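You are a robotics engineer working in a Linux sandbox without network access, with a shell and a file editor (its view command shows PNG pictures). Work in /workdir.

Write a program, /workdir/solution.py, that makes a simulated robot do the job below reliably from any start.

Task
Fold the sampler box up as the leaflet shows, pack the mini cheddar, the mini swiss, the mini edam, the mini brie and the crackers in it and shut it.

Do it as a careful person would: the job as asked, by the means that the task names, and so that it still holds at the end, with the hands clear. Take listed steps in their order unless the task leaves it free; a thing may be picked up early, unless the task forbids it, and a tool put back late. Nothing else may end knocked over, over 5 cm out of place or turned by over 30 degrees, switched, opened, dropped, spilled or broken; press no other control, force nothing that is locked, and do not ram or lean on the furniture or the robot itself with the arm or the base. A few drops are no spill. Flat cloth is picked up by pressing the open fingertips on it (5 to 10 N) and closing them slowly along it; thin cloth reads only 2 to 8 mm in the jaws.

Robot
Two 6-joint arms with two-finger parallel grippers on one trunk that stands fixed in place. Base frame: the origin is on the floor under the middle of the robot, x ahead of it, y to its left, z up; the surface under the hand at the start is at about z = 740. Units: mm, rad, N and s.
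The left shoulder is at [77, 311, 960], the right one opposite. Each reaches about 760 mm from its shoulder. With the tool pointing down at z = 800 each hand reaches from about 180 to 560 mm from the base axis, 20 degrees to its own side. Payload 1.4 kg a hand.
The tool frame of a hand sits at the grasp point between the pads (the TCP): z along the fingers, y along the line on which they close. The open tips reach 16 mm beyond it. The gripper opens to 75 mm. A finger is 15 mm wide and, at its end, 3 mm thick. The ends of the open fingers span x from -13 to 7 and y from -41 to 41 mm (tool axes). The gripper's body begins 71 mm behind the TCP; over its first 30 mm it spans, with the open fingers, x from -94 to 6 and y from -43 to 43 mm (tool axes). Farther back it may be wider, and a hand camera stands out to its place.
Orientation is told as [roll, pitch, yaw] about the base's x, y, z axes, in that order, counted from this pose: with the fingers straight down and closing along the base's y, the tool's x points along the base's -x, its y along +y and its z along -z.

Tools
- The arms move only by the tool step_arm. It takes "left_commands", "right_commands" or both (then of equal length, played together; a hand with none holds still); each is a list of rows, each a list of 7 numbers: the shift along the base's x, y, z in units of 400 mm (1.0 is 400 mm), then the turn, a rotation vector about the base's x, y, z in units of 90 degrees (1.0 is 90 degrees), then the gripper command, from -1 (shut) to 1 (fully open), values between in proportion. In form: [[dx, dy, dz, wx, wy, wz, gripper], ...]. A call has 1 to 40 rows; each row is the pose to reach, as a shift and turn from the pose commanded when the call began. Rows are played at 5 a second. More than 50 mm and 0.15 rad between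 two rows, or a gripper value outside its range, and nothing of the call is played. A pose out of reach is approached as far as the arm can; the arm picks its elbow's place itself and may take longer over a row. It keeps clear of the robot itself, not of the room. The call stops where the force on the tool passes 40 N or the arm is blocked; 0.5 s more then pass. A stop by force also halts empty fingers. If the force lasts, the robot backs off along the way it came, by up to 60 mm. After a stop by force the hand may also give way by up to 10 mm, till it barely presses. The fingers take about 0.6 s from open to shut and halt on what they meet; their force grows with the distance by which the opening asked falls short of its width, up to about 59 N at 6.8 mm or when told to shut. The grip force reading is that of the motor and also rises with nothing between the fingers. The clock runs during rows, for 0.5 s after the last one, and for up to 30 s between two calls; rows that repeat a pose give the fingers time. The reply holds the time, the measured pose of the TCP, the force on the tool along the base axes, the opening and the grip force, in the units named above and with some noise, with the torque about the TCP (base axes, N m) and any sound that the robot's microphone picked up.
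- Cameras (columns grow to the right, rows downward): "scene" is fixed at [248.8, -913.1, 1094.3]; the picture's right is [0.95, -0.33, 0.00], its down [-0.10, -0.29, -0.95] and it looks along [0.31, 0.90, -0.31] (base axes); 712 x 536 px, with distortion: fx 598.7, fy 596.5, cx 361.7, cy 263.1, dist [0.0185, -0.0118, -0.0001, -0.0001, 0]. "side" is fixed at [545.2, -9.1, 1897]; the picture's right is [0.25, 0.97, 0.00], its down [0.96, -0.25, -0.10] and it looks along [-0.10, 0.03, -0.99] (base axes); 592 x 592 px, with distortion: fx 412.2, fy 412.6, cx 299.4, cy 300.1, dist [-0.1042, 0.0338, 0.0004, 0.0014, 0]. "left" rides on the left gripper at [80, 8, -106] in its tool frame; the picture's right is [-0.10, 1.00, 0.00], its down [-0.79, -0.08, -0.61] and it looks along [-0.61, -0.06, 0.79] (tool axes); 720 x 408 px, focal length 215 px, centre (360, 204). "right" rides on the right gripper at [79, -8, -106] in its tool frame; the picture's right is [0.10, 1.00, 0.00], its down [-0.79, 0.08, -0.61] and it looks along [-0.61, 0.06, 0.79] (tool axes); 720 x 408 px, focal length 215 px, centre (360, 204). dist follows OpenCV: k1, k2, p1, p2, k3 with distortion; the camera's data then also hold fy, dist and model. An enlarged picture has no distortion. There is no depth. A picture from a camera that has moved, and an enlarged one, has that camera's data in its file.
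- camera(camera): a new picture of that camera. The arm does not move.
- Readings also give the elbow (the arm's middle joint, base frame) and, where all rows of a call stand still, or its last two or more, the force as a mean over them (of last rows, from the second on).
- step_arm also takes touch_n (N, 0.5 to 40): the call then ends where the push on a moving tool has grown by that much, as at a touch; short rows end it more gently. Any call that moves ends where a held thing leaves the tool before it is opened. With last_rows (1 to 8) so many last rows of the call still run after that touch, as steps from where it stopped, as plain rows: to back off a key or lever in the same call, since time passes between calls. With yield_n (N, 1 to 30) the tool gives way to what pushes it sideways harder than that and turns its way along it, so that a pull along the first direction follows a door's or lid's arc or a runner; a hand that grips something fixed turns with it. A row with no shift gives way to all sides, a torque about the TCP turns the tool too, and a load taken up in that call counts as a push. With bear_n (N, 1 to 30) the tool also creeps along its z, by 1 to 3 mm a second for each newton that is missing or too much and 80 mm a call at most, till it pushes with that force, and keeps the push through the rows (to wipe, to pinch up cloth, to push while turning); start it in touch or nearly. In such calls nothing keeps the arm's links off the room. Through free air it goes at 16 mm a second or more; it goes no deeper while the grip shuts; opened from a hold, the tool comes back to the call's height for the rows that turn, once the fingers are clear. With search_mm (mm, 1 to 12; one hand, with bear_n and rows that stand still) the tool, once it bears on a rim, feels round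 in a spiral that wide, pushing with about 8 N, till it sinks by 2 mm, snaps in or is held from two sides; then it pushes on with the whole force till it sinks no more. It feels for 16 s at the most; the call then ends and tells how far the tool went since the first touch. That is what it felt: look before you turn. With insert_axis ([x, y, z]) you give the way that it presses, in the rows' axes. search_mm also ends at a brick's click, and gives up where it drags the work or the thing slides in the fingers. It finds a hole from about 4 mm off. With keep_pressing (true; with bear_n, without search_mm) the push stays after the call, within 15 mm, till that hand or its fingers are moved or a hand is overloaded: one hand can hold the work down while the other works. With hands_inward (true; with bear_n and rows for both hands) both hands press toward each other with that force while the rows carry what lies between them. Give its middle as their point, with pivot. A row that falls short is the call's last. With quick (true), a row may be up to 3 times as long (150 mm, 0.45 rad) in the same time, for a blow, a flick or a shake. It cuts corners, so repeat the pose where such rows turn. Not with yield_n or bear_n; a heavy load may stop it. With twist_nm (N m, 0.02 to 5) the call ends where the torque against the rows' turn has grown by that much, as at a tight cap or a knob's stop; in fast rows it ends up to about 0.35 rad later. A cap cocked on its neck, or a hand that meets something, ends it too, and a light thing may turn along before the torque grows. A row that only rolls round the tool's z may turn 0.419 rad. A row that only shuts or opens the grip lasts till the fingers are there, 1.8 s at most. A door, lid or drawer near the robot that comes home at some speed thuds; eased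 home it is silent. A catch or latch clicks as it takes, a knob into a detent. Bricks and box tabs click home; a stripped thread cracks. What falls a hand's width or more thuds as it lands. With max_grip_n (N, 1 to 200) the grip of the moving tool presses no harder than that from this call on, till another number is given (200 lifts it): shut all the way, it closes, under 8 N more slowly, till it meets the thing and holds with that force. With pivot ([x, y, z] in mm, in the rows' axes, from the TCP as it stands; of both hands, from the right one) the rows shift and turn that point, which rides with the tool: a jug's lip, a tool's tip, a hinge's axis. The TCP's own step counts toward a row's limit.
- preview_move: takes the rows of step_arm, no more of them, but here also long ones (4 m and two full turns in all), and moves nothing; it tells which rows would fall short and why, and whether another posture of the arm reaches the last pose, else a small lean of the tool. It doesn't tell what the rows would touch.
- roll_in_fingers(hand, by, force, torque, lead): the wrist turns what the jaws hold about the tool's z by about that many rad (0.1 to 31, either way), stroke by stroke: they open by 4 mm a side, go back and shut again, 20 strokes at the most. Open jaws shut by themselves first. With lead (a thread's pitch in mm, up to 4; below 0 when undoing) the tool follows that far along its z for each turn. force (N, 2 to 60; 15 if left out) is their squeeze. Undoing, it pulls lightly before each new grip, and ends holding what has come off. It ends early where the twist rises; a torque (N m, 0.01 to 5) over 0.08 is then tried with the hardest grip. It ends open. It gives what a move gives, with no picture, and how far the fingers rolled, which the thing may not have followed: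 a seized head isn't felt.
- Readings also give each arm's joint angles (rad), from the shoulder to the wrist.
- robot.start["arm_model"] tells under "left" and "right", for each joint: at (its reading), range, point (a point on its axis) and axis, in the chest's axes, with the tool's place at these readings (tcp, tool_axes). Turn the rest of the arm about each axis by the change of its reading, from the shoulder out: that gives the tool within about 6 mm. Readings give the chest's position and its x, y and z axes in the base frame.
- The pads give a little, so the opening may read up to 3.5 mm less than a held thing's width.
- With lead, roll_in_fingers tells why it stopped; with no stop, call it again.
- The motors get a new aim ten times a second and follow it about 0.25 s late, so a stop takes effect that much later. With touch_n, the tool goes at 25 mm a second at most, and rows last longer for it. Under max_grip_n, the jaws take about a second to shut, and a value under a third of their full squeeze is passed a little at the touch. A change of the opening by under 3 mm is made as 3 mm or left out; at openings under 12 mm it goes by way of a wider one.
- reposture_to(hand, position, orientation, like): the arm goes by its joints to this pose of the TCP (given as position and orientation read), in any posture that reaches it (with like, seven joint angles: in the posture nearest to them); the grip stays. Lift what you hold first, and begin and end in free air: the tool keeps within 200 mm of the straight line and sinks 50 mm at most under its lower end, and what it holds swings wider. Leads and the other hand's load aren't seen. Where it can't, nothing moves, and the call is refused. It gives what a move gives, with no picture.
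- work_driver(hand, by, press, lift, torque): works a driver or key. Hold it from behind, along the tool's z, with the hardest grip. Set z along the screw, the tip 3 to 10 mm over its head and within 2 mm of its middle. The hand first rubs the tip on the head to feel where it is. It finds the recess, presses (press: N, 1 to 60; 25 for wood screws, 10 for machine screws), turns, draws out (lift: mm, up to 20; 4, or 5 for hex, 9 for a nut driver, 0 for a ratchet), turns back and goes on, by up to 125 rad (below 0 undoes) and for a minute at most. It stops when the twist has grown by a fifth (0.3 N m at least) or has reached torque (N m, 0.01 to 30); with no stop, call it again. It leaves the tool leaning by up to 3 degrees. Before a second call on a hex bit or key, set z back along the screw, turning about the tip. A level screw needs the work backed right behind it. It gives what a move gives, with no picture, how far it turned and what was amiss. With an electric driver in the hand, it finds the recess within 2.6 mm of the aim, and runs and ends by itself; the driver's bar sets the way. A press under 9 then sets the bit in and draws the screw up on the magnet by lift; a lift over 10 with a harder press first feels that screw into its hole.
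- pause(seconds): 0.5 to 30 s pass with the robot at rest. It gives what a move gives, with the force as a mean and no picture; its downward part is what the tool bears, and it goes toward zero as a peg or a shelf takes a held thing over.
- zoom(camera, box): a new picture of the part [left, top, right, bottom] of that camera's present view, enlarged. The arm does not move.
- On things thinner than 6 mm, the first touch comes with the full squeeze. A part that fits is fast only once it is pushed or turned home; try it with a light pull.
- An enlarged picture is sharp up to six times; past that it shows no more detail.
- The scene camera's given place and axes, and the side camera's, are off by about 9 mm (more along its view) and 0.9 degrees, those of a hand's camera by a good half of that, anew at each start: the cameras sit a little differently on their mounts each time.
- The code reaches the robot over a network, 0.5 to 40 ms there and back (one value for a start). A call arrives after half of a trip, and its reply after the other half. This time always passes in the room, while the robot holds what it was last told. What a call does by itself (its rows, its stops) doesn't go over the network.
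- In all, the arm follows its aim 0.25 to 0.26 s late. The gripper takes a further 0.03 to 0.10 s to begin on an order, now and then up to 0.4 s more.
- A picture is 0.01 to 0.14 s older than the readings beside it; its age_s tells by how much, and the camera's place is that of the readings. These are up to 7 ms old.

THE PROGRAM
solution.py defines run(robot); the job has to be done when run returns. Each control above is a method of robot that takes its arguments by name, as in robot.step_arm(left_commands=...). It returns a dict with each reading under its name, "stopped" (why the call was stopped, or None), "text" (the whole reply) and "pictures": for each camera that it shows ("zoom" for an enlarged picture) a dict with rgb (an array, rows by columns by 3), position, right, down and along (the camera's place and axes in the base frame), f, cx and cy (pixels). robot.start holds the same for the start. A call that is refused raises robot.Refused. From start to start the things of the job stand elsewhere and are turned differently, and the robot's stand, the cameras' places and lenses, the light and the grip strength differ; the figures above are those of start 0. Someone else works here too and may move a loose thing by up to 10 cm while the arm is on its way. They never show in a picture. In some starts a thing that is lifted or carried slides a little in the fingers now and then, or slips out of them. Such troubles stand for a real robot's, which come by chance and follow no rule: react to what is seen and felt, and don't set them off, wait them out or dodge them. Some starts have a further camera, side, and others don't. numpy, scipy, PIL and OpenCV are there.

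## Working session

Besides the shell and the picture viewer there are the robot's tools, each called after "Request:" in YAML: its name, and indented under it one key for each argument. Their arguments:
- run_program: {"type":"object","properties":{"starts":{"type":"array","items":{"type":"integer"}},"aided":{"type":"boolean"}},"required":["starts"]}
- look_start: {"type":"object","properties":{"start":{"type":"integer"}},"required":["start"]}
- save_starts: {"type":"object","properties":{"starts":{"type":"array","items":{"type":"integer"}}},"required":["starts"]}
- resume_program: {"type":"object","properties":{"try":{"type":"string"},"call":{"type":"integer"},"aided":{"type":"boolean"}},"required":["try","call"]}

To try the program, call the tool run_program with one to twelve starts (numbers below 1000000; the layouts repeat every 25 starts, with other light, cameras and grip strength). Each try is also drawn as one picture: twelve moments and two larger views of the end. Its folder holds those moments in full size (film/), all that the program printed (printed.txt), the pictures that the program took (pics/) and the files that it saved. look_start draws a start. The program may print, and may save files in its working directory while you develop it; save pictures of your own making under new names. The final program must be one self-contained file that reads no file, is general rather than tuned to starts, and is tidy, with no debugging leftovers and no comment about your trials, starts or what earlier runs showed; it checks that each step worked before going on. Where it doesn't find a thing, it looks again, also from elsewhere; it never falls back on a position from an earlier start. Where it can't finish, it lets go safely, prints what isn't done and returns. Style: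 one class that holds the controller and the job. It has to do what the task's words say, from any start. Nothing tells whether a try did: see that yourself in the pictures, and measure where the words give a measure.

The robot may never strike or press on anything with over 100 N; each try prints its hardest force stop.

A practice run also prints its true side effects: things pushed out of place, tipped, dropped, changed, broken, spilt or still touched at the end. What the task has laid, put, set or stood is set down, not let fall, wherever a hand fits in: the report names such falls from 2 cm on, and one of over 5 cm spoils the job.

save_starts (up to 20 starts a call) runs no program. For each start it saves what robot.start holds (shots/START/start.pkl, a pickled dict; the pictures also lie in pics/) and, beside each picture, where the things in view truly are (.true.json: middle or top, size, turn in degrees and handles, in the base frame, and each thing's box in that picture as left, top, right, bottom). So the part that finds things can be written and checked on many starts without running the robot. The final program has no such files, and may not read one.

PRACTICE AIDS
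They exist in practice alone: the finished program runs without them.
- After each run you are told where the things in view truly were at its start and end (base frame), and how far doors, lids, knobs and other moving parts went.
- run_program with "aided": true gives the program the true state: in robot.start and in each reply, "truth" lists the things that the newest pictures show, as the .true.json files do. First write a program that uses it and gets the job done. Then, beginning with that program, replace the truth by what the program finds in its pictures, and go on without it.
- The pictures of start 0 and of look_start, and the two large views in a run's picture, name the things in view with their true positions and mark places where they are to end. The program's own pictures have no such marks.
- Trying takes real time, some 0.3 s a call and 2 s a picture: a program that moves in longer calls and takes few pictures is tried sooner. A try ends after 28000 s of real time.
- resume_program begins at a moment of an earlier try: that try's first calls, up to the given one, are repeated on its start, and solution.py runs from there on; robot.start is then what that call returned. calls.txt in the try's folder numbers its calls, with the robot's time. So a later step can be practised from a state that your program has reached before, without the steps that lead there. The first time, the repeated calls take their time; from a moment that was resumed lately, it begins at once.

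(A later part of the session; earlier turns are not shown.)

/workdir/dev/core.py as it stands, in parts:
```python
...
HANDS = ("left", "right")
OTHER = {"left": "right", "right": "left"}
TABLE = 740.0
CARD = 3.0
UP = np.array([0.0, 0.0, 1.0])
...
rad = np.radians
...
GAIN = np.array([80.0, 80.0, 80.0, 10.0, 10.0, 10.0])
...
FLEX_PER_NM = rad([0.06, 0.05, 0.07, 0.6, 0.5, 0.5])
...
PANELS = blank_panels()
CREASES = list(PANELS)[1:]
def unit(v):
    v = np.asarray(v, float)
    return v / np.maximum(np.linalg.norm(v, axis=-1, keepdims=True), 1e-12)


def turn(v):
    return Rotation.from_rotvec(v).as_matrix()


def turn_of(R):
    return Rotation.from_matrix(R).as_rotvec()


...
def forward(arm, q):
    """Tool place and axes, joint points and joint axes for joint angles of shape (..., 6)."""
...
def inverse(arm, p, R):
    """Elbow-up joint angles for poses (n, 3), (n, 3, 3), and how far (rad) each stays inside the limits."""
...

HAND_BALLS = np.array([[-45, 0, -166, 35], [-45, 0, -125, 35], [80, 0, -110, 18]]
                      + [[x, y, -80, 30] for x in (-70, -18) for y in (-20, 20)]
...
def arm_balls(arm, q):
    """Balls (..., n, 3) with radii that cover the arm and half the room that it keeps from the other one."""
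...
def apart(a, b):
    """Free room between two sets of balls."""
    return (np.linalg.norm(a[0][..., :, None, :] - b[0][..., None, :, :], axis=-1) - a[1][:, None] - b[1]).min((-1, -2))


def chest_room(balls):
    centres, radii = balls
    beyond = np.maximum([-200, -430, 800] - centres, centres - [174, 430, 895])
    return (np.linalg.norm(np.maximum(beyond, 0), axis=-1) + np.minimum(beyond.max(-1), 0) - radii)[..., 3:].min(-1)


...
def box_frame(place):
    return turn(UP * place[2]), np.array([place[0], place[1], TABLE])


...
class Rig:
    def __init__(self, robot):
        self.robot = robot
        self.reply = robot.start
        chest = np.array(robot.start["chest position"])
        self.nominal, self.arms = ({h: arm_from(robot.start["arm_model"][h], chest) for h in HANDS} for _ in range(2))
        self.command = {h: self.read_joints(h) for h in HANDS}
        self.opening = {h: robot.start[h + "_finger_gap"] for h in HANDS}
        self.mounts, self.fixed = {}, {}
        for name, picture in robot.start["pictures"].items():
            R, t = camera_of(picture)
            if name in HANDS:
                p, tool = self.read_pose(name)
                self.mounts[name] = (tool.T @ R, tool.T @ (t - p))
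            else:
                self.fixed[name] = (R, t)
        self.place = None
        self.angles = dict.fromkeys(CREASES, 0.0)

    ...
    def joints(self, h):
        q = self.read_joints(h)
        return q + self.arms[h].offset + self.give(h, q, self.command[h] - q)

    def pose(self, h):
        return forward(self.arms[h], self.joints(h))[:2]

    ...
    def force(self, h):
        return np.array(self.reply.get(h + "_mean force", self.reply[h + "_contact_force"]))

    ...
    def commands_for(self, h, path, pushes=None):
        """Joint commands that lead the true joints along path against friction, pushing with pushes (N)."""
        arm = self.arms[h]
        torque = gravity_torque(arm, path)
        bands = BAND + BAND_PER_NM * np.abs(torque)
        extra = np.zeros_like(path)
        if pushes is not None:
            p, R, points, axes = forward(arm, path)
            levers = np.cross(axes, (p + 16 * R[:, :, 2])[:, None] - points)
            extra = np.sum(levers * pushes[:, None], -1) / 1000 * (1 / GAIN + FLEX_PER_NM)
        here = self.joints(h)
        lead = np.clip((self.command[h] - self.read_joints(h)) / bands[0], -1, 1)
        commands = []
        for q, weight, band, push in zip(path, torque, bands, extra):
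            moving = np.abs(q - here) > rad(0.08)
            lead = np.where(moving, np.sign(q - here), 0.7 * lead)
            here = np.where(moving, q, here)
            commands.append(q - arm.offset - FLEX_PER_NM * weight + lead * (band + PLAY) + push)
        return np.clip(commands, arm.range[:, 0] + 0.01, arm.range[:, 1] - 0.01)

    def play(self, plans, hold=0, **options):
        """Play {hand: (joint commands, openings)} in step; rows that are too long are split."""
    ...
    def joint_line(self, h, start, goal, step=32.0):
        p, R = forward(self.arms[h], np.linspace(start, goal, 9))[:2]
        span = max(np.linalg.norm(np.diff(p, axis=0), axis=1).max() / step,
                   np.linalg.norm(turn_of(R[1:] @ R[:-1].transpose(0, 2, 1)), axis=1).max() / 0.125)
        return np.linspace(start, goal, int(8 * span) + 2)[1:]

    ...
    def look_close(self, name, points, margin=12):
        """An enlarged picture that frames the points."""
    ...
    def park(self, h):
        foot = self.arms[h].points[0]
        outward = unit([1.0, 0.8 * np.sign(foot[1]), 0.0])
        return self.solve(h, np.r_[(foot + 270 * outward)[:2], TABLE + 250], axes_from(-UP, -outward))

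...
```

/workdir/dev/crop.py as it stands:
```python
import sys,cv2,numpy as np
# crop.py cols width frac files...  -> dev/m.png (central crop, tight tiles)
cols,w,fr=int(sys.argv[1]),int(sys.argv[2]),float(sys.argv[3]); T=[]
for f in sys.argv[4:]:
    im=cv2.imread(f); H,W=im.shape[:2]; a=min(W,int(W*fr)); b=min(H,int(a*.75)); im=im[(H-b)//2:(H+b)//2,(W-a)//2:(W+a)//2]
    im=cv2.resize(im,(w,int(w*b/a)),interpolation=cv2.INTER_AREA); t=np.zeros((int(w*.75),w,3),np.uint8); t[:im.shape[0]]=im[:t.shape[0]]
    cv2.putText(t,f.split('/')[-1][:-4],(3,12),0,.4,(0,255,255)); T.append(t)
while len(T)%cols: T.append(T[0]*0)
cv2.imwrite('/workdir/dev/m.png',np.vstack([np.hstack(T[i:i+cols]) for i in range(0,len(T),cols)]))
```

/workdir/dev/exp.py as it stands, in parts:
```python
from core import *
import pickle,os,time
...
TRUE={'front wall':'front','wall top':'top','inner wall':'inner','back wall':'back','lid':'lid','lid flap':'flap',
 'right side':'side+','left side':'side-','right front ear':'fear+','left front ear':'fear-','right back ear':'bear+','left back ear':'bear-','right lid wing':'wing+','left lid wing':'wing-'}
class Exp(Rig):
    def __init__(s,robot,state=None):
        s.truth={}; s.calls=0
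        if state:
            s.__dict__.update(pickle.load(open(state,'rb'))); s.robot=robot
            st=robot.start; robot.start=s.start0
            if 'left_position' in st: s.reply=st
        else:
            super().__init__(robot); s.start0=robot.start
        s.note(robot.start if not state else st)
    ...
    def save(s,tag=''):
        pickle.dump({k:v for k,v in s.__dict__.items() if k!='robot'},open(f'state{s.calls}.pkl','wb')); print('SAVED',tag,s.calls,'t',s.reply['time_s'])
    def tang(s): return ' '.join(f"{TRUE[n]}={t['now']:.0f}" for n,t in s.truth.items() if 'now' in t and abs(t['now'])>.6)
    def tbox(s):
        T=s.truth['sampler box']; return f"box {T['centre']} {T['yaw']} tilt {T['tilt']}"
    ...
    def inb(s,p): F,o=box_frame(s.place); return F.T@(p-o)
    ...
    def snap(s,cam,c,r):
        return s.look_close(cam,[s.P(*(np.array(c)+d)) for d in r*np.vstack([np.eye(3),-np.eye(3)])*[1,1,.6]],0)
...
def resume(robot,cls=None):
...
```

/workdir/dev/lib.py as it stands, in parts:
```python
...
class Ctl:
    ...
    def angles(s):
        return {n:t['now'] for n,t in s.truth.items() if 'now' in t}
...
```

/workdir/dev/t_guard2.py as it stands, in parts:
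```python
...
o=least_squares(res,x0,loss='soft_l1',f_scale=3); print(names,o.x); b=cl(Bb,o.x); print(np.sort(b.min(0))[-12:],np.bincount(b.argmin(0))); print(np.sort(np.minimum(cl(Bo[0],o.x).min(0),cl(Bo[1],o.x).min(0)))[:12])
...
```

View /workdir/runs/032_start22/hand.png

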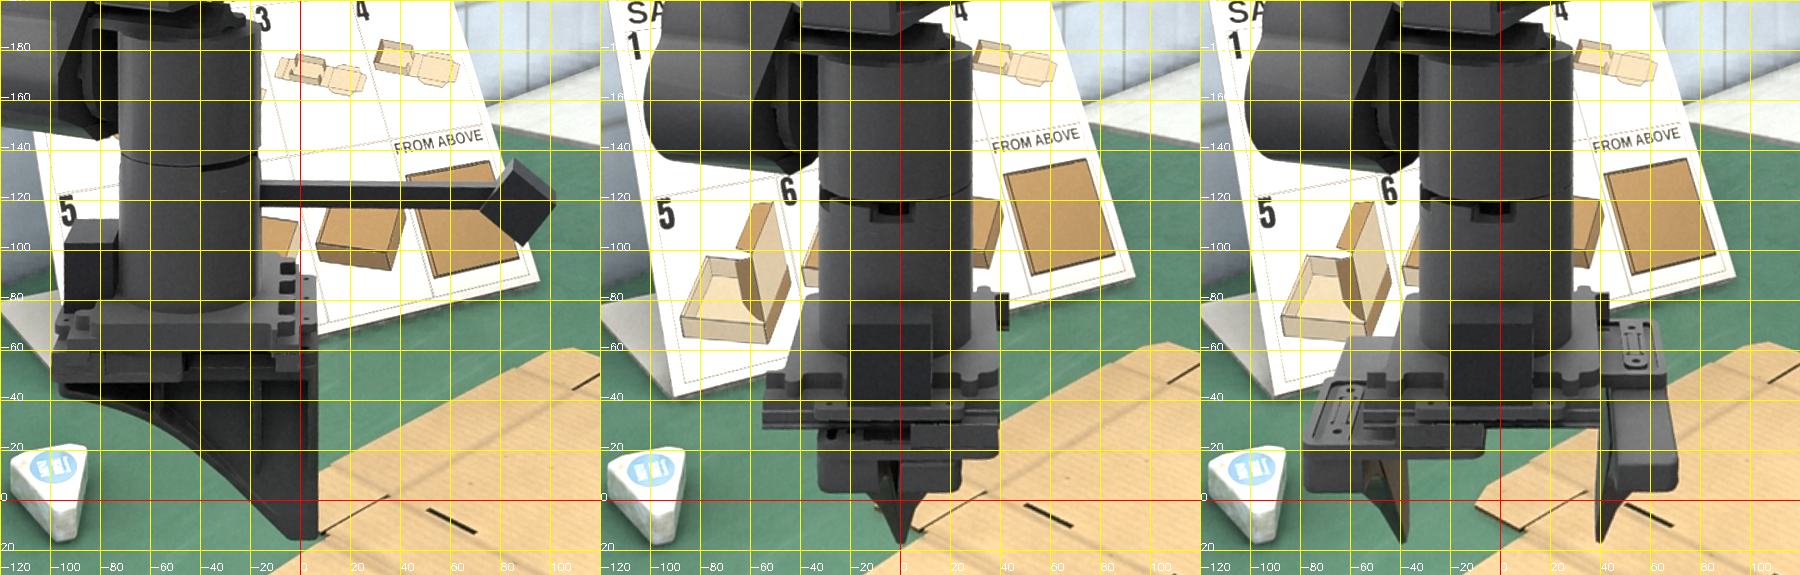

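```bash
cd /workdir
cat > dev/plan.py <<'E'
from itertools import product
from core import *

TIP = 15.0


def panel_frames(place, angles):
    """Axes and origin of each panel's mid-plane for crease angles in degrees."""
    frame, origin = box_frame(place)
    frames = {"base": (frame, origin + UP * CARD / 2)}
    for name in CREASES:
        panel = PANELS[name]
        (R, t), step = frames[panel.parent], turn(panel.axis * rad(angles[name]))
        frames[name] = (R @ step, t + R @ (panel.point - step @ panel.point))
    return frames


def finger_balls():
    balls = []
    for z in (14, 8, 1, -8, -19, -32, -52):
        r, heel = 1.5 + 0.15 * (15 - z), np.interp(z, [-44, -35, -20, 0, 16], [-95, -62, -40, -20, -7])
        balls += [(x, r, z, r) for x in np.linspace(heel + r, 7 - r, int((7 - heel) / max(2 * r, 8)) + 1)]
    return np.array(balls)


FINGER_BALLS = finger_balls()
BODY_BALLS = np.array([[x, y, -78, 22] for x in (-75, -45, -15) for y in (-22, 22)]
                      + [[-45, 0, z, 32] for z in (-110, -145, -180)]
                      + [[15, 0, -122, 12], [45, 0, -122, 12], [87, 0, -117, 22]], float)
IS_TIP = np.r_[FINGER_BALLS[:, 2] > 0, FINGER_BALLS[:, 2] > 0, np.zeros(len(BODY_BALLS), bool)]


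def hand_balls(p, R, gap):
    """Centres (..., n, 3) and radii of balls that fill the hand."""
    side = np.r_[np.ones(len(FINGER_BALLS)), -np.ones(len(FINGER_BALLS)), np.zeros(len(BODY_BALLS))]
    balls = np.vstack([FINGER_BALLS, FINGER_BALLS * [1, -1, 1, 1], BODY_BALLS])
    local = balls[:, :3] + (np.asarray(gap, float)[..., None] * side / 2)[..., None] * [0, 1, 0]
    return p[..., None, :] + local @ np.swapaxes(R, -1, -2), balls[:, 3]


def block_room(block, centres, radii):
    """Free room between each ball and a block (axes, middle, half sizes)."""
    R, middle, half = block
    beyond = np.abs((centres - middle) @ R) - half
    return np.linalg.norm(np.maximum(beyond, 0), axis=-1) + np.minimum(beyond.max(-1), 0) - radii


def panel_block(name, frame):
    low, high = PANELS[name].outline.min(0), PANELS[name].outline.max(0)
    return frame[0], frame[1] + frame[0] @ np.r_[(low + high) / 2, 0], np.r_[(high - low) / 2, CARD / 2]


def key(point, axes, gap, push=(0, 0, 0), step=6.0, touch=(0, 0), angles=None):
    """A pose on a stroke: the spot touch (tool x, finger -1, 0 or 1) of the fingertips is at point and pushes."""
    offset = np.array([touch[0], touch[1] * gap / 2, TIP])
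    return SimpleNamespace(p=point - axes @ offset, R=axes, gap=gap, push=np.array(push, float), step=step,
                           offset=offset, angles=angles or {})


def hand_axes(closing, lean=0.0, pitch=0.0, flip=1, skew=0.0):
    """Tool axes with the finger flip on the side closing, the hand leaning to that side and pitched to its camera."""
    closing = turn(UP * rad(skew)) @ unit(closing * [1, 1, 0])
    upright = np.stack([np.cross(flip * closing, -UP), flip * closing, -UP], -1)
    return turn(np.cross(UP, closing) * rad(lean)) @ upright @ turn([0, -rad(pitch), 0])


def low_corner(pitch):
    return float(np.interp(pitch, [-4, 4], [-5, 5.5]))


class Planner(Rig):
    blocks = ()

    def frames(self, **angles):
        return panel_frames(self.place, {**self.angles, **angles})

    def spot(self, name, x, y, z=0.0, **angles):
        R, t = self.frames(**angles)[name]
        return t + R @ [x, y, z]

    def rate(self, h, strokes, touched=()):
        """Joint angles and the least margin (about 1 is enough) of strokes with equally many keys."""
        shape = (len(strokes), len(strokes[0]))
        p, R, gap = (np.array([[getattr(k, n) for k in keys] for keys in strokes]) for n in ("p", "R", "gap"))
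        q, room = inverse(self.arms[h], p.reshape(-1, 3), R.reshape(-1, 3, 3))
        q = q.reshape(*shape, 6)
        margin = np.minimum(room.reshape(shape).min(1) / 0.12, 1 + 4 * (0.7 - np.abs(np.diff(q, axis=1)).max((1, 2), initial=0)))
        live = np.flatnonzero(margin > 0)
        if len(live):
            margin[live] = np.minimum(margin[live], chest_room(arm_balls(self.arms[h], q[live])).min(1) / 12)
            centres, radii = hand_balls(p[live], R[live], gap[live])
            room = (centres[..., 2] - radii - TABLE)[..., ~IS_TIP].min((1, 2))
            for block in self.blocks:
                room = np.minimum(room, block_room(block, centres, radii).min((1, 2)))
            for i, k in enumerate(strokes[0]):
                for name, frame in self.frames(**k.angles).items():
                    rooms = block_room(panel_block(name, frame), centres[:, i], radii)
                    room = np.minimum(room, rooms[:, ~IS_TIP].min(1) + 3 if name in touched else rooms.min(1))
            margin[live] = np.minimum(margin[live], room / 4)
        return q, margin

    def options(self, h, family, choices, touched=(), keep=40):
        """The best strokes of a family over all combinations of choices ({name: {value: cost}})."""
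        picks = [dict(zip(choices, values)) for values in product(*choices.values())]
        strokes = [family(**pick) for pick in picks]
        costs = np.array([sum(choices[n][v] for n, v in pick.items()) for pick in picks])
        q, margin = self.rate(h, strokes, touched)
        score = merit(margin) - costs
        return [SimpleNamespace(hand=h, keys=strokes[i], q=q[i], margin=margin[i], cost=costs[i], pick=picks[i])
                for i in np.argsort(-score)[:keep] if margin[i] > 0]

    def balls_of(self, options, count=4):
        q = np.array([o.q[np.linspace(0, len(o.q) - 1, min(count, len(o.q))).astype(int)] for o in options])
        return arm_balls(self.arms[options[0].hand], q)

    def best_pair(self, first, second, cost=None):
        """The options for the two hands that go best together, with their merit."""
        if not first or not second:
            return -np.inf, None, None
        (a, radii), (b, _) = self.balls_of(first), self.balls_of(second, 2)
        best = (-np.inf, None, None)
        for one, centres in zip(first, a):
            room = apart((centres[None, :, None], radii), (b[:, None], radii)).min((1, 2)) / 20
            score = merit(np.minimum(np.minimum(room, one.margin), [o.margin for o in second]))
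            score = score - one.cost - [o.cost + (cost(one, o) if cost else 0) for o in second]
            best = max(best, (score.max(), one, second[score.argmax()]), key=lambda b: b[0])
        return best

    def rows_for(self, h, keys):
        """Joint commands and openings that lead from the present pose through the keys."""
        (p, R), gap, push = self.pose(h), self.opening[h], self.pushes[h]
        rows = []
        for k in keys:
            start, goal, spin = p + R @ k.offset, k.p + k.R @ k.offset, turn_of(k.R @ R.T)
            count = max(1, np.linalg.norm(goal - start) / k.step, np.linalg.norm(spin) / 0.1, np.linalg.norm(k.push - push) / 6)
            for u in np.arange(1, int(count + 0.7) + 1) / int(count + 0.7):
                axes = turn(spin * u) @ R
                rows.append((start + (goal - start) * u - axes @ k.offset, axes, gap + (k.gap - gap) * u, push + (k.push - push) * u))
            p, R, gap, push = k.p, k.R, k.gap, k.push
        p, R, gaps, pushes = map(np.array, zip(*rows))
        self.pushes[h] = push
        return self.commands_for(h, inverse(self.arms[h], p, R)[0], pushes), gaps

    def follow(self, hold=0, **strokes):
        return self.play({h: self.rows_for(h, keys) for h, keys in strokes.items()}, hold)

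    def transit_room(self, h, q, gap):
        """Free room of postures (..., 6) from the table, the box, other things, the chest and the other arm."""
        arm, other = self.arms[h], OTHER[h]
        links, (p, R) = arm_balls(arm, q), forward(arm, q)[:2]
        centres, radii = hand_balls(p, R, np.full(q.shape[:-1], gap))
        centres, radii = np.concatenate([centres, links[0][..., 3:13, :]], -2), np.r_[radii, links[1][3:13] - 12]
        room = np.minimum((centres[..., 2] - radii).min(-1) - TABLE - 10, chest_room(links) + 8)
        room = np.minimum(room, apart(links, arm_balls(self.arms[other], self.joints(other))) + 5)
        for block in [*self.blocks, *(panel_block(n, f) for n, f in self.frames().items())]:
            room = np.minimum(room, block_room(block, centres, radii).min(-1))
        return room

    def travel(self, h, goal, gap=None, hold=0):
        """Swing to a posture through free air, by way of others where the straight way is too tight."""
        gap, start = self.opening[h] if gap is None else gap, self.joints(h)
        rng, u = np.random.default_rng(0), np.linspace(0, 1, 12)[:, None]
        wide, limits = max(gap, self.opening[h]), self.arms[h].range
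        ends = self.transit_room(h, np.array([start, goal]), wide)
        need = np.minimum(25, np.minimum(ends[0] - 3 + 60 * np.linspace(0, 2, 24), ends[1] - 3 + 60 * np.linspace(2, 0, 24)))
        best = (-np.inf, None)
        for spread in (0, 0.15, 0.3, 0.5, 0.8):
            count = 40 if spread else 1
            mix, drift = rng.uniform(0.2, 0.8, (count, 1)), rng.normal(0, spread, (count, 6)) + spread * np.array([0, -0.8, 0.5, 0, 0, 0])
            vias = np.clip(start + mix * (goal - start) + drift, limits[:, 0] + 0.1, limits[:, 1] - 0.1)
            ways = np.concatenate([start + u * (vias[:, None] - start), vias[:, None] + u * (goal - vias[:, None])], 1)
            score = np.minimum((self.transit_room(h, ways, wide) - need).min(1), 0) - np.linalg.norm(drift, axis=1)
            best = max(best, (score.max(), vias[score.argmax()]), key=lambda b: b[0])
            if best[0] > -2.5:
                break
        if best[0] < -6:
            print("tight way", h, round(best[0]))
        path = np.vstack([self.joint_line(h, start, best[1]), self.joint_line(h, best[1], goal)])
        self.pushes[h] = np.zeros(3)
        return self.play({h: (self.commands_for(h, path), gap)}, hold)


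def merit(margin):
    return 4 * np.minimum(margin, 1) + 0.5 * np.clip(margin - 1, 0, 1.5)
E
python3 - <<'E'
s=open('/workdir/dev/core.py').read()
s=s.replace("        self.mounts, self.fixed = {}, {}\n","        self.pushes = {h: np.zeros(3) for h in HANDS}\n        self.mounts, self.fixed = {}, {}\n")
open('/workdir/dev/core.py','w').write(s)
E
cat > dev/job.py <<'E'
from plan import *

FLAT_FOLDS = {"side": (53.3, (-80, 80)), "wing": (45.0, (220, 312)), "flap": (44.5, (-65, 65)), "front": (111.0, (-25, 25))}


def spread(values, weight=0.0, best=0.0):
    return {v: weight * abs(v - best) for v in values}


class Job(Planner):
    def crease(self, name, along):
        """A point on a crease, the way out along the flat panel and the way that the panel folds."""
        panel = PANELS[name]
        R, t = self.frames()[panel.parent]
        return t + R @ (panel.point + np.abs(panel.axis) * along), R @ np.cross(UP, panel.axis), R[:, 2]

    def pin_options(self, h, spots, panel, force, keep=250):
        frame = self.frames()[panel]

        def family(spot, heading, pitch):
            R, point = hand_axes(turn(UP * rad(heading))[0], pitch=pitch), frame[1] + frame[0] @ [*spot, 2.5]
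            touch = (low_corner(pitch), 0)
            return [key(point + 60 * UP, R, 50, touch=touch), key(point + 8 * UP, R, 50, step=18, touch=touch),
                    key(point, R, 50, (0, 0, -3), 4, touch), key(point, R, 50, force, touch=touch)]

        return self.options(h, family, {"spot": spots, "heading": spread(range(0, 360, 20)),
                                        "pitch": spread((-15, 0, 15, 30), 0.008)}, ("base", "lid", "back"), keep)

    def raise_options(self, h, name, press=11.0, top=50):
        length, (first, last) = FLAT_FOLDS[name.strip("+-")]
        strength = 265 / length

        def family(along, flip, skew, lean, pitch):
            origin, out, up = hinges[along]
            R, touch = hand_axes(out, lean, pitch, flip, skew), (low_corner(pitch), flip)
            edge = origin + length * out - 0.5 * up
            keys = [key(edge + 7 * out + 60 * up, R, 30, touch=touch), key(edge + 7 * out + 7 * up, R, 30, step=18, touch=touch),
                    key(edge + 6 * out, R, 30, -2 * up, 4, touch), key(edge, R, 30, -2 * up - 3 * out, 3, touch),
                    key(edge, R, 30, -1.5 * up - press * out, touch=touch)]
            for angle in (4, 9, 15, 23, 32, 41, top):
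                c, s = np.cos(rad(angle)), np.sin(rad(angle))
                radial, normal = c * out + s * up, c * up - s * out
                push = min(angle / 15, 1) * strength * normal - press * (1 - angle / 150) * radial
                keys.append(key(origin + length * radial - 0.5 * normal, R, 30, push, 4, touch, {name: angle}))
            return keys

        hinges = {along: self.crease(name, along) for along in np.linspace(first, last, 5)}
        return self.options(h, family, {"along": spread(hinges), "flip": spread((1, -1)), "skew": spread((-20, 0, 20), 0.015),
                                        "lean": spread((6, 14), 0.03, 14), "pitch": spread((-15, 0, 15, 30), 0.01)},
                            (name, "inner"))

    def begin(self, option):
        self.travel(option.hand, option.q[0], option.keys[0].gap)

    def withdraw(self, h, shift=(0, 0, 60), gap=None):
        p, R = self.pose(h)
        gap = self.opening[h] if gap is None else gap
        tip = p + R[:, 2] * TIP
        self.follow(**{h: [key(tip, R, gap), key(tip + shift, R, gap, step=20)]})
E
python3 - <<'E'
s=open('/workdir/dev/exp.py').read()
s=s.replace("from core import *","from job import *").replace("class Exp(Rig):","class Exp(Job):")
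s=s.replace("            st=robot.start; robot.start=s.start0\n","            st=robot.start; robot.start=s.start0; s.__dict__.setdefault('pushes',{h:np.zeros(3) for h in HANDS})\n")
s+='''
def _truth(s,cam='side'):
    s.snap(cam,(0,80,0),300); T=s.truth['sampler box']; true=np.array([*T['centre'][:2],rad(T['yaw'])])
    if not hasattr(s,'bias'): s.bias=s.place-true
    s.place=true+s.bias
    for n,t in s.truth.items():
        if 'now' in t and n in TRUE: s.angles[TRUE[n]]=t['now']
Exp.sync=_truth
def offline(path):
    class R: pass
    r=R(); r.start={}
    return Exp(r,path)
'''
open('/workdir/dev/exp.py','w').write(s)
E
cat > dev/t_plan.py <<'E'
from exp import *
c=offline('/workdir/runs/032_start22/state47.pkl')
for name in ('side+','side-'):
  for h in HANDS:
    t=time.time(); A=c.raise_options(h,name); t1=time.time()
    s=1 if name[-1]=='+' else -1
    B=c.pin_options(OTHER[h],{(x*s,y):-x*.003 for x in (-60,-25,10) for y in (-70,-35,0,35,70)},'base',(0,0,-24)); t2=time.time()
    sc,a,b=c.best_pair(A,B,lambda a,b:(abs(a.pick['along']-b.pick['spot'][1])/40)**2*.5)
    print(name,h,len(A),len(B),'%.2f'%sc,a and (a.pick,round(a.margin,1)),b and (b.pick,round(b.margin,1)),'%.1f %.1f %.1f'%(t1-t,t2-t1,time.time()-t2))
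E
cd dev; python3 t_plan.py
```

```text
side+ left 40 250 4.37 ({'along': np.float64(-40.0), 'flip': -1, 'skew': 0, 'lean': 14, 'pitch': 0}, np.float64(1.9)) ({'spot': (10, -35), 'heading': 320, 'pitch': 0}, np.float64(3.2)) 0.2 0.3 1.6
side+ right 40 250 4.25 ({'along': np.float64(-40.0), 'flip': 1, 'skew': 0, 'lean': 14, 'pitch': 15}, np.float64(2.5)) ({'spot': (-25, -35), 'heading': 200, 'pitch': -15}, np.float64(3.0)) 0.2 0.3 1.6
side- left 0 250 -inf None None 0.1 0.3 0.0
side- right 9 250 3.84 ({'along': np.float64(80.0), 'flip': -1, 'skew': -20, 'lean': 14, 'pitch': 30}, np.float64(3.0)) ({'spot': (60, 70), 'heading': 220, 'pitch': 0}, np.float64(2.5)) 0.1 0.3 0.3
```

```bash
cd /workdir; cat >> dev/exp.py <<'E'
def _lift(c,name,press=11,top=50,hands=HANDS,snap=True):
    s=1 if name[-1]=='+' else -1; best=(-np.inf,)
    for h in hands:
        A=c.raise_options(h,name,press,top); out=c.crease(name,0)[1]
        if not A: continue
        B=c.pin_options(OTHER[h],{(x*s,y):-x*.003 for x in (-60,-25,10) for y in (-80,-40,0,40,80)},'base',4*out-24*UP)
        best=max(best,c.best_pair(A,B,lambda a,b:(abs(a.pick['along']-b.pick['spot'][1])/40)**2*.5),key=lambda b:b[0])
    sc,a,b=best; print(name,'%.1f'%sc,a.hand,{k:float(v) for k,v in a.pick.items()},b.pick)
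    c.begin(b); c.follow(**{b.hand:b.keys[1:]}); c.begin(a); h=a.hand; off=a.keys[0].offset
    for part in ((1,5),(5,7),(7,9),(9,12)):
        c.follow(hold=1,**{h:a.keys[part[0]:part[1]]}); k=a.keys[part[1]-1]
        if snap: c.look_close(h,[k.p+k.R@off+d for d in 25*np.vstack([np.eye(3),-np.eye(3)])],0); c.snap('side',(120*s,0,0),100)
        print(' want',c.inb(k.p+k.R@off),'tip',c.tip(h,off),'F',box_frame(c.place)[0].T@c.force(h),c.tang(),c.tbox()[4:])
    c.withdraw(h,out*25+40*UP); c.sync(); print(' rest',c.tang()); return a,b
Exp.lift=_lift
E
cat > solution.py <<'E'
import sys
sys.path.insert(0,'/workdir/dev')
from exp import *
def run(robot):
    c=resume(robot); c.sync()
    a,b=c.lift('side+'); c.withdraw(b.hand); c.save()
    c.travel(a.hand,c.park(a.hand)); c.travel(b.hand,c.park(b.hand))
    a,b=c.lift('side-'); c.withdraw(b.hand); c.save()
E
```

```text
(no output)
```

Request:
resume_program:
  try: "032_start22"
  call: 47
  aided: true

```text
start 22: the program ran to its end; ended at 74 s after 6 calls; force stops 0; side effects: sampler is still touched; picture: runs/033_start22/film.png
truly, at the start (base frame, mm): sampler box middle [417.0, -21.0, 741.0], turned 174.0 degrees; mini cheddar middle [511.0, 260.0, 751.0], turned 85.0 degrees; sampler box inside top [417.0, -23.0, 743.0], turned 174.0 degrees; mini swiss middle [404.0, -555.0, 751.0], turned -16.0 degrees; mini edam middle [383.0, 271.0, 751.0], turned -17.0 degrees; mini brie middle [673.0, 206.0, 751.0], turned -32.0 degrees; crackers middle [508.0, -542.0, 751.0], turned 56.0 degrees; sampler box right front ear middle [307.0, 118.0, 741.0], turned to -0.0 degrees (shut 90.0, open 0.0); sampler box right side middle [294.0, -9.0, 741.0], turned to 0.0 degrees (shut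 90.0, open 0.0); sampler box front wall middle [430.0, 107.0, 741.0], turned to -0.0 degrees (shut 90.0, open 0.0); sampler box wall top middle [432.0, 136.0, 741.0], turned to -0.0 degrees (shut 90.0, open 0.0); sampler box inner wall middle [435.0, 166.0, 741.0], turned to 0.0 degrees (shut 90.0, open 0.0); sampler box lid flap middle [380.0, -389.0, 741.0], turned to 0.0 degrees (shut 90.0, open 0.0); sampler box right back ear middle [282.0, -136.0, 741.0], turned to 0.0 degrees (shut 90.0, open 0.0); sampler box left front ear middle [552.0, 94.0, 741.0], turned to -0.0 degrees (shut 90.0, open 0.0); sampler box left side middle [539.0, -33.0, 741.0], turned to 0.0 degrees (shut 90.0, open 0.0)
truly, at the end (base frame, mm): sampler box middle [417.0, -21.0, 741.0], turned 174.0 degrees; mini cheddar middle [511.0, 260.0, 751.0], turned 85.0 degrees; sampler box inside top [417.0, -23.0, 743.0], turned 174.0 degrees; mini swiss middle [404.0, -555.0, 751.0], turned -16.0 degrees; mini edam middle [383.0, 271.0, 751.0], turned -17.0 degrees; mini brie middle [673.0, 206.0, 751.0], turned -32.0 degrees; crackers middle [508.0, -542.0, 751.0], turned 56.0 degrees; sampler box front wall middle [430.0, 107.0, 741.0], turned to 0.0 degrees (shut 90.0, open 0.0); sampler box right side middle [294.0, -9.0, 741.0], turned to 0.0 degrees (shut 90.0, open 0.0); sampler box wall top middle [432.0, 136.0, 741.0], turned to -0.0 degrees (shut 90.0, open 0.0); sampler box right front ear middle [307.0, 118.0, 741.0], turned to 0.0 degrees (shut 90.0, open 0.0); sampler box left side middle [539.0, -33.0, 741.0], turned to 0.0 degrees (shut 90.0, open 0.0); sampler box inner wall middle [435.0, 166.0, 741.0], turned to -0.0 degrees (shut 90.0, open 0.0); sampler box back wall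 middle [404.0, -149.0, 741.0], turned to 0.0 degrees (shut 90.0, open 0.0); sampler box left front ear middle [552.0, 94.0, 741.0], turned to 0.0 degrees (shut 90.0, open 0.0); sampler box right back ear middle [282.0, -136.0, 741.0], turned to 0.0 degrees (shut 90.0, open 0.0)
truly, parts that move: sampler box right front ear turns from 90 (shut) to 0 (open) degrees: -0 at the start, -0 to -0 on the way, 0 at the end; sampler box right side turns from 90 (shut) to 0 (open) degrees: 0 at the start, 0 to 0 on the way, 0 at the end; sampler box front wall turns from 90 (shut) to 0 (open) degrees: -0 at the start, -0 to -0 on the way, 0 at the end; sampler box wall top turns from 90 (shut) to 0 (open) degrees: -0 at the start, -0 to -0 on the way, -0 at the end; sampler box inner wall turns from 90 (shut) to 0 (open) degrees: 0 at the start, 0 to 0 on the way, -0 at the end; sampler box lid flap turns from 90 (shut) to 0 (open) degrees: 0 at the start, 0 to 0 on the way, 0 at the end; sampler box right back ear turns from 90 (shut) to 0 (open) degrees: 0 at the start, 0 to 0 on the way, 0 at the end; sampler box left front ear turns from 90 (shut) to 0 (open) degrees: -0 at the start, -0 to -0 on the way, 0 at the end
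side+ 4.4 left {'along': -40.0, 'flip': -1.0, 'skew': 0.0, 'lean': 14.0, 'pitch': 0.0} {'spot': (10, -40), 'heading': 320, 'pitch': -15}
PREVIEW left hand would fall short: row 19, 20, 21 (row 19: the arm would meet the other arm; short by 9.0 mm and 0.035 rad; another posture of the arm reaches the last pose)
SAVED short 53 t 74.2
```

```bash
cd /workdir/dev; cat > t2.py <<'E'
from exp import *
c=offline('/workdir/runs/033_start22/state53.pkl')
A=c.raise_options('left','side+'); a=[o for o in A if o.pick=={'along': -40.0, 'flip': -1.0, 'skew': 0.0, 'lean': 14.0, 'pitch': 0.0}][0]
def play(plans,hold=0):
    q=plans['left'][0]; B=arm_balls(c.arms['left'],q)
    for qq in (c.joints('right'),c.command['right']+c.arms['right'].offset):
        O=arm_balls(c.arms['right'],qq); print(apart(B,O))
    B=arm_balls(c.nominal['left'],q); O=arm_balls(c.nominal['right'],c.command['right']); print(apart(B,O))
    D=np.linalg.norm(B[0][-3][:,None]-O[0][None],axis=-1)-B[1][:,None]-O[1]; print(np.unravel_index(D.argmin(),D.shape))
    print(np.degrees(q[-1]),np.degrees(c.command['right']))
c.play=play; c.begin(a)
E
python3 t2.py; cat t_guard2.py | head -40
```

```text
[364.  342.5 320.7 298.7 276.6 254.5 230.7 201.5 173.  145.6 120.   97.5  79.7  68.7  59.2  40.5  30.   31.6  35.7  43.6  54.2]
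[388.7 385.1 370.7 349.5 328.  306.4 284.8 255.5 227.4 201.2 177.6 157.5 141.9 124.1 101.6  77.9  57.1  41.1  32.3  19.2  12.5]
[391.4 387.8 370.5 349.2 327.8 306.1 284.5 259.3 231.  204.5 180.5 159.9 143.7 126.9 104.7  80.7  59.6  43.2  33.7  16.2   9. ]
(np.int64(5), np.int64(8))
[ 61.1  27.  113.7  32.9 102.1 -34.3] [33.  68.6 74.8 53.4 83.7 81.3]
from exp import *
A,ok,bad,body=pickle.load(open('guard2.pkl','rb'))
body=[b for b in body if 'body' in b[1][2]]
def balls(h,q):
    p,R,pts,ax=forward(A[h],q); T=lambda *v:p+R@np.array(v,float)
    L=lambda a,b,n:[a+(b-a)*u for u in np.linspace(0,1,n)]
    g={'upper':L(pts[:,1],pts[:,2],8)[2:],'fore':L(pts[:,2],pts[:,3],8),'wrist':L(pts[:,3],pts[:,4],3),'motor':L(pts[:,4],T(-45,0,-100),3),
     'body':[T(x,y,-88) for x in (-74,-14) for y in (-23,23)],'tip':[T(0,y,z) for y in (-20,20) for z in (8,-20,-50)],'cam':[T(80,8 if h=='left' else -8,-112)],'stalk':[T(20,0,-130),T(50,0,-125)]}
    return {k:np.stack(v,1) for k,v in g.items()}
def boxd(P,lo,hi):
    d=np.maximum(lo-P,P-hi); return (np.linalg.norm(np.maximum(d,0),axis=-1)+np.minimum(d.max(-1),0)).min(1)
names=list(balls('left',ok[:1,:6]))
Bo=[balls('left',ok[:,:6]),balls('right',ok[:,6:])]
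Bb=[balls(e[1],(q[:6] if e[1]=='left' else q[6:])[None]) for q,e in body]; Bb={k:np.concatenate([b[k] for b in Bb]) for k in names}; sh=np.array([e[3] for q,e in body])
def cl(B,x): return np.array([boxd(B[k],np.array([-200,-400,x[1]]),np.array([x[0],400,x[2]]))-r for k,r in list(zip(names,x[3:]))[1:]])
x0=np.r_[150,870,905,35,55,55,55,40,30,35,30]
def res(x): 
    o=np.minimum(cl(Bo[0],x).min(0),cl(Bo[1],x).min(0)); b=cl(Bb,x).min(0)
    return np.r_[np.minimum(o,0),np.maximum(b,0),(b+sh*.5)*.5,(x-x0)*.5]
o=least_squares(res,x0,loss='soft_l1',f_scale=3); print(names,o.x); b=cl(Bb,o.x); print(np.sort(b.min(0))[-12:],np.bincount(b.argmin(0))); print(np.sort(np.minimum(cl(Bo[0],o.x).min(0),cl(Bo[1],o.x).min(0)))[:12])
im=np.full((600,1500,3),255,np.uint8)
col=dict(wrist=(0,160,0),motor=(200,0,0),body=(0,0,0),tip=(0,160,220),cam=(200,0,200))
for j,(a,b) in enumerate(((0,80),(80,160),(160,400))):
    for x in range(50,300,50): cv2.line(im,(j*500+2*(x-50),0),(j*500+2*(x-50),600),(220,220,220)); cv2.putText(im,str(x),(j*500+2*(x-50),590),0,.4,(0,0,0))
    for z in range(750,1050,50): cv2.line(im,(j*500,2*(1040-z)),(j*500+500,2*(1040-z)),(220,220,220)); cv2.putText(im,str(z),(j*500,2*(1040-z)),0,.4,(0,0,0))
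    for B in Bo:
        for k in col:
            for p in B[k].reshape(-1,3):
                if a<=abs(p[1])<b and p[0]<295: cv2.circle(im,(int(j*500+2*(p[0]-50)),int(2*(1040-p[2]))),2,col[k],-1)
cv2.imwrite('m.png',im)
```

```bash
cd /workdir
python3 - <<'E'
s=open('/workdir/dev/core.py').read()
a=s.index("        extra = np.zeros_like(path)\n"); b=s.index("        here = self.joints(h)\n        lead")
s=s[:a]+"        extra = np.zeros_like(path) if pushes is None else push_offsets(arm, path, pushes)\n"+s[b:]
s=s.replace('''HAND_BALLS = np.array''','''def push_offsets(arm, q, pushes):
    """How far the joint commands must lead for the fingertips to push with pushes (N)."""
    p, R, points, axes = forward(arm, q)
    levers = np.cross(axes, (p + 16 * R[..., 2])[..., None, :] - points)
    return np.sum(levers * pushes[..., None, :], -1) / 1000 * (1 / GAIN + FLEX_PER_NM)


HAND_BALLS = np.array''')
open('/workdir/dev/core.py','w').write(s)
s=open('/workdir/dev/plan.py').read()
s=s.replace('''        p, R, gap = (np.array([[getattr(k, n) for k in keys] for keys in strokes]) for n in ("p", "R", "gap"))
''','''        p, R, gap, push = (np.array([[getattr(k, n) for k in keys] for keys in strokes]) for n in ("p", "R", "gap", "push"))
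''')
s=s.replace('''        margin = np.minimum(room.reshape(shape).min(1) / 0.12, 1 + 4 * (0.7 - np.abs(np.diff(q, axis=1)).max((1, 2), initial=0)))
''','''        sent, limits = q + push_offsets(self.arms[h], q, push), self.arms[h].range
        room = np.minimum(room.reshape(shape), np.minimum(sent - limits[:, 0], limits[:, 1] - sent).min(-1) + 0.05)
        margin = np.where(np.abs(np.diff(q, axis=1)).max((1, 2), initial=0) < 1, room.min(1) / 0.12, -1)
''')
s=s.replace("chest_room(arm_balls(self.arms[h], q[live])).min(1) / 12)","chest_room(arm_balls(self.arms[h], sent[live])).min(1) / 12)")
s=s.replace("        return q, margin\n","        return q, sent, margin\n").replace("        q, margin = self.rate","        q, sent, margin = self.rate").replace("q=q[i], margin","q=q[i], sent=sent[i], margin")
a=s.index("    def balls_of"); b=s.index("    def rows_for")
s=s[:a]+'''    def best_pair(self, movers, holders, cost=None):
        """The stroke and the other hand's hold that go best together, with their merit."""
        best = (-np.inf, None, None)
        if not movers or not holders:
            return best
        held = [arm_balls(self.arms[holders[0].hand], np.array([getattr(o, n)[-1] for o in holders])) for n in ("q", "sent")]
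        for mover in movers:
            margin = np.minimum(mover.margin, [o.margin for o in holders])
            costs = mover.cost + np.array([o.cost + (cost(mover, o) if cost else 0) for o in holders])
            live = np.flatnonzero(merit(margin) - costs > best[0])
            if len(live):
                some = np.linspace(0, len(mover.q) - 1, 5).astype(int)
                for q, (centres, radii), spare in zip((mover.q, mover.sent), held, (0, 25)):
                    room = apart(arm_balls(self.arms[mover.hand], q[some]), (centres[live, None], radii)).min(1)
                    margin[live] = np.minimum(margin[live], (room - spare) / 22)
                score = (merit(margin) - costs)[live]
                best = max(best, (score.max(), mover, holders[live[score.argmax()]]), key=lambda b: b[0])
        return best

'''+s[b:]
s=s.replace("        room = np.minimum(room, apart(links, arm_balls(self.arms[other], self.joints(other))) + 5)\n",
'''        for posture, spare in ((self.joints(other), 0), (self.command[other] + self.arms[other].offset, 25)):
            room = np.minimum(room, apart(links, arm_balls(self.arms[other], posture)) - spare)
''')
open('/workdir/dev/plan.py','w').write(s)
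E
cd dev; python3 t_plan.py
```

```text
side+ left 40 250 1.82 ({'along': np.float64(0.0), 'flip': -1, 'skew': 0, 'lean': 6, 'pitch': 30}, np.float64(2.7)) ({'spot': (-60, 70), 'heading': 240, 'pitch': 0}, np.float64(2.8)) 0.2 0.4 2.1
side+ right 40 250 -0.03 ({'along': np.float64(40.0), 'flip': 1, 'skew': 0, 'lean': 14, 'pitch': 15}, np.float64(1.6)) ({'spot': (-60, -70), 'heading': 320, 'pitch': 15}, np.float64(2.3)) 0.2 0.3 2.3
side- left 0 250 -inf None None 0.1 0.4 0.0
side- right 9 250 3.58 ({'along': np.float64(80.0), 'flip': 1, 'skew': 0, 'lean': 6, 'pitch': -15}, np.float64(1.4)) ({'spot': (60, 70), 'heading': 60, 'pitch': 0}, np.float64(2.8)) 0.1 0.4 0.2
```

Request:
resume_program:
  try: "032_start22"
  call: 47
  aided: true

```text
start 22: the program ran to its end; ended at 144 s after 59 calls; force stops 0; side effects: none; picture: runs/034_start22/film.png
truly, at the start (base frame, mm): sampler box middle [417.0, -21.0, 741.0], turned 174.0 degrees; mini cheddar middle [511.0, 260.0, 751.0], turned 85.0 degrees; sampler box inside top [417.0, -23.0, 743.0], turned 174.0 degrees; mini swiss middle [404.0, -555.0, 751.0], turned -16.0 degrees; mini edam middle [383.0, 271.0, 751.0], turned -17.0 degrees; mini brie middle [673.0, 206.0, 751.0], turned -32.0 degrees; crackers middle [508.0, -542.0, 751.0], turned 56.0 degrees; sampler box right front ear middle [307.0, 118.0, 741.0], turned to -0.0 degrees (shut 90.0, open 0.0); sampler box right side middle [294.0, -9.0, 741.0], turned to 0.0 degrees (shut 90.0, open 0.0); sampler box front wall middle [430.0, 107.0, 741.0], turned to -0.0 degrees (shut 90.0, open 0.0); sampler box wall top middle [432.0, 136.0, 741.0], turned to -0.0 degrees (shut 90.0, open 0.0); sampler box inner wall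 middle [435.0, 166.0, 741.0], turned to 0.0 degrees (shut 90.0, open 0.0); sampler box lid flap middle [380.0, -389.0, 741.0], turned to 0.0 degrees (shut 90.0, open 0.0); sampler box right back ear middle [282.0, -136.0, 741.0], turned to 0.0 degrees (shut 90.0, open 0.0); sampler box left front ear middle [552.0, 94.0, 741.0], turned to -0.0 degrees (shut 90.0, open 0.0); sampler box left side middle [539.0, -33.0, 741.0], turned to 0.0 degrees (shut 90.0, open 0.0)
truly, at the end (base frame, mm): sampler box middle [418.0, -22.0, 741.0], turned 175.0 degrees; mini cheddar middle [511.0, 260.0, 751.0], turned 85.0 degrees; sampler box inside top [418.0, -23.0, 743.0], turned 175.0 degrees; mini swiss middle [404.0, -555.0, 751.0], turned -16.0 degrees; mini edam middle [383.0, 271.0, 751.0], turned -17.0 degrees; mini brie middle [673.0, 206.0, 751.0], turned -32.0 degrees; crackers middle [508.0, -542.0, 751.0], turned 56.0 degrees; sampler box left back ear middle [529.0, -161.0, 742.0], turned to 0.1 degrees (shut 90.0, open 0.0); sampler box back wall middle [406.0, -149.0, 742.0], turned to 0.0 degrees (shut 90.0, open 0.0); sampler box right back ear middle [284.0, -137.0, 742.0], turned to 0.0 degrees (shut 90.0, open 0.0); sampler box right side middle [296.0, -10.0, 742.0], turned to 0.0 degrees (shut 90.0, open 0.0); sampler box left side middle [541.0, -34.0, 742.0], turned to 0.0 degrees (shut 90.0, open 0.0); sampler box left lid wing middle [506.0, -286.0, 742.0], turned to -0.0 degrees (shut 90.0, open 0.0); sampler box lid middle [394.0, -272.0, 742.0], turned to -0.0 degrees (shut 90.0, open 0.0); sampler box right lid wing middle [281.0, -265.0, 742.0], turned to 0.0 degrees (shut 90.0, open 0.0); sampler box right front ear middle [308.0, 117.0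, 742.0], turned to 0.0 degrees (shut 90.0, open 0.0)
truly, parts that move: sampler box right front ear turns from 90 (shut) to 0 (open) degrees: -0 at the start, -0 to -0 on the way, 0 at the end; sampler box right side turns from 90 (shut) to 0 (open) degrees: 0 at the start, 0 to 0 on the way, 0 at the end; sampler box front wall turns from 90 (shut) to 0 (open) degrees: -0 at the start, -0 to -0 on the way, -0 at the end; sampler box wall top turns from 90 (shut) to 0 (open) degrees: -0 at the start, -0 to -0 on the way, 0 at the end; sampler box inner wall turns from 90 (shut) to 0 (open) degrees: 0 at the start, 0 to 0 on the way, 0 at the end; sampler box lid flap turns from 90 (shut) to 0 (open) degrees: 0 at the start, 0 to 0 on the way, 0 at the end; sampler box right back ear turns from 90 (shut) to 0 (open) degrees: 0 at the start, 0 to 0 on the way, 0 at the end; sampler box left front ear turns from 90 (shut) to 0 (open) degrees: -0 at the start, -0 to -0 on the way, 0 at the end
side+ 1.4 left {'along': -80.0, 'flip': -1.0, 'skew': 0.0, 'lean': 14.0, 'pitch': 30.0} {'spot': (10, 0), 'heading': 200, 'pitch': 30}
 want [149.8 -80.    1. ] tip [169.9 -89.9   0.8] F [16.4 -6.  13.9]  [417.0, -21.0, 741.0] 174.0 tilt 0
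 want [149.2 -80.    9.3] tip [ 71.1 -55.4  58.6] F [ 0.5  1.2 -2.3]  [417.0, -21.0, 741.0] 174.0 tilt 0
 want [145.8 -80.   21.9] tip [ 68.5 -63.1  64.2] F [ 0.7  0.3 -2.5]  [417.0, -21.0, 741.0] 174.0 tilt 0
 want [131.1 -80.   42. ] tip [ 72.8 -76.2  66.7] F [ 0.7  0.8 -2.2]  [417.0, -21.0, 741.0] 174.0 tilt 0
 rest 
SAVED  75 t 100.7
side- 3.3 right {'along': 80.0, 'flip': 1.0, 'skew': 0.0, 'lean': 6.0, 'pitch': -15.0} {'spot': (60, 80), 'heading': 60, 'pitch': 0}
 want [-149.8   80.     1. ] tip [-123.3   80.8    6.3] F [-7.2 -1.   4. ]  [417.0, -21.0, 741.0] 174.0 tilt 0
 want [-149.2   80.     9.3] tip [-73.2  82.8   6.2] F [-4.8  0.4  1. ]  [417.0, -21.0, 741.0] 174.0 tilt 0
 want [-145.8   80.    21.9] tip [-54.2  81.6  10.1] F [-4.1 -1.7 -0.8]  [418.0, -21.0, 741.0] 174.0 tilt 0
 want [-131.1   80.    42. ] tip [-51.5  86.4  19.5] F [-4.6 -0.9 -1.2]  [418.0, -22.0, 741.0] 174.0 tilt 0
 rest 
SAVED  106 t 144.3
```

```bash
cd /workdir; f=($(ls runs/034_start22/pics/*zoom.png)); echo ${#f[@]}; python3 dev/crop.py 3 500 1.0 ${f[1]} ${f[2]} ${f[3]} ${f[10]} ${f[11]} ${f[12]}
```

```text
20
```

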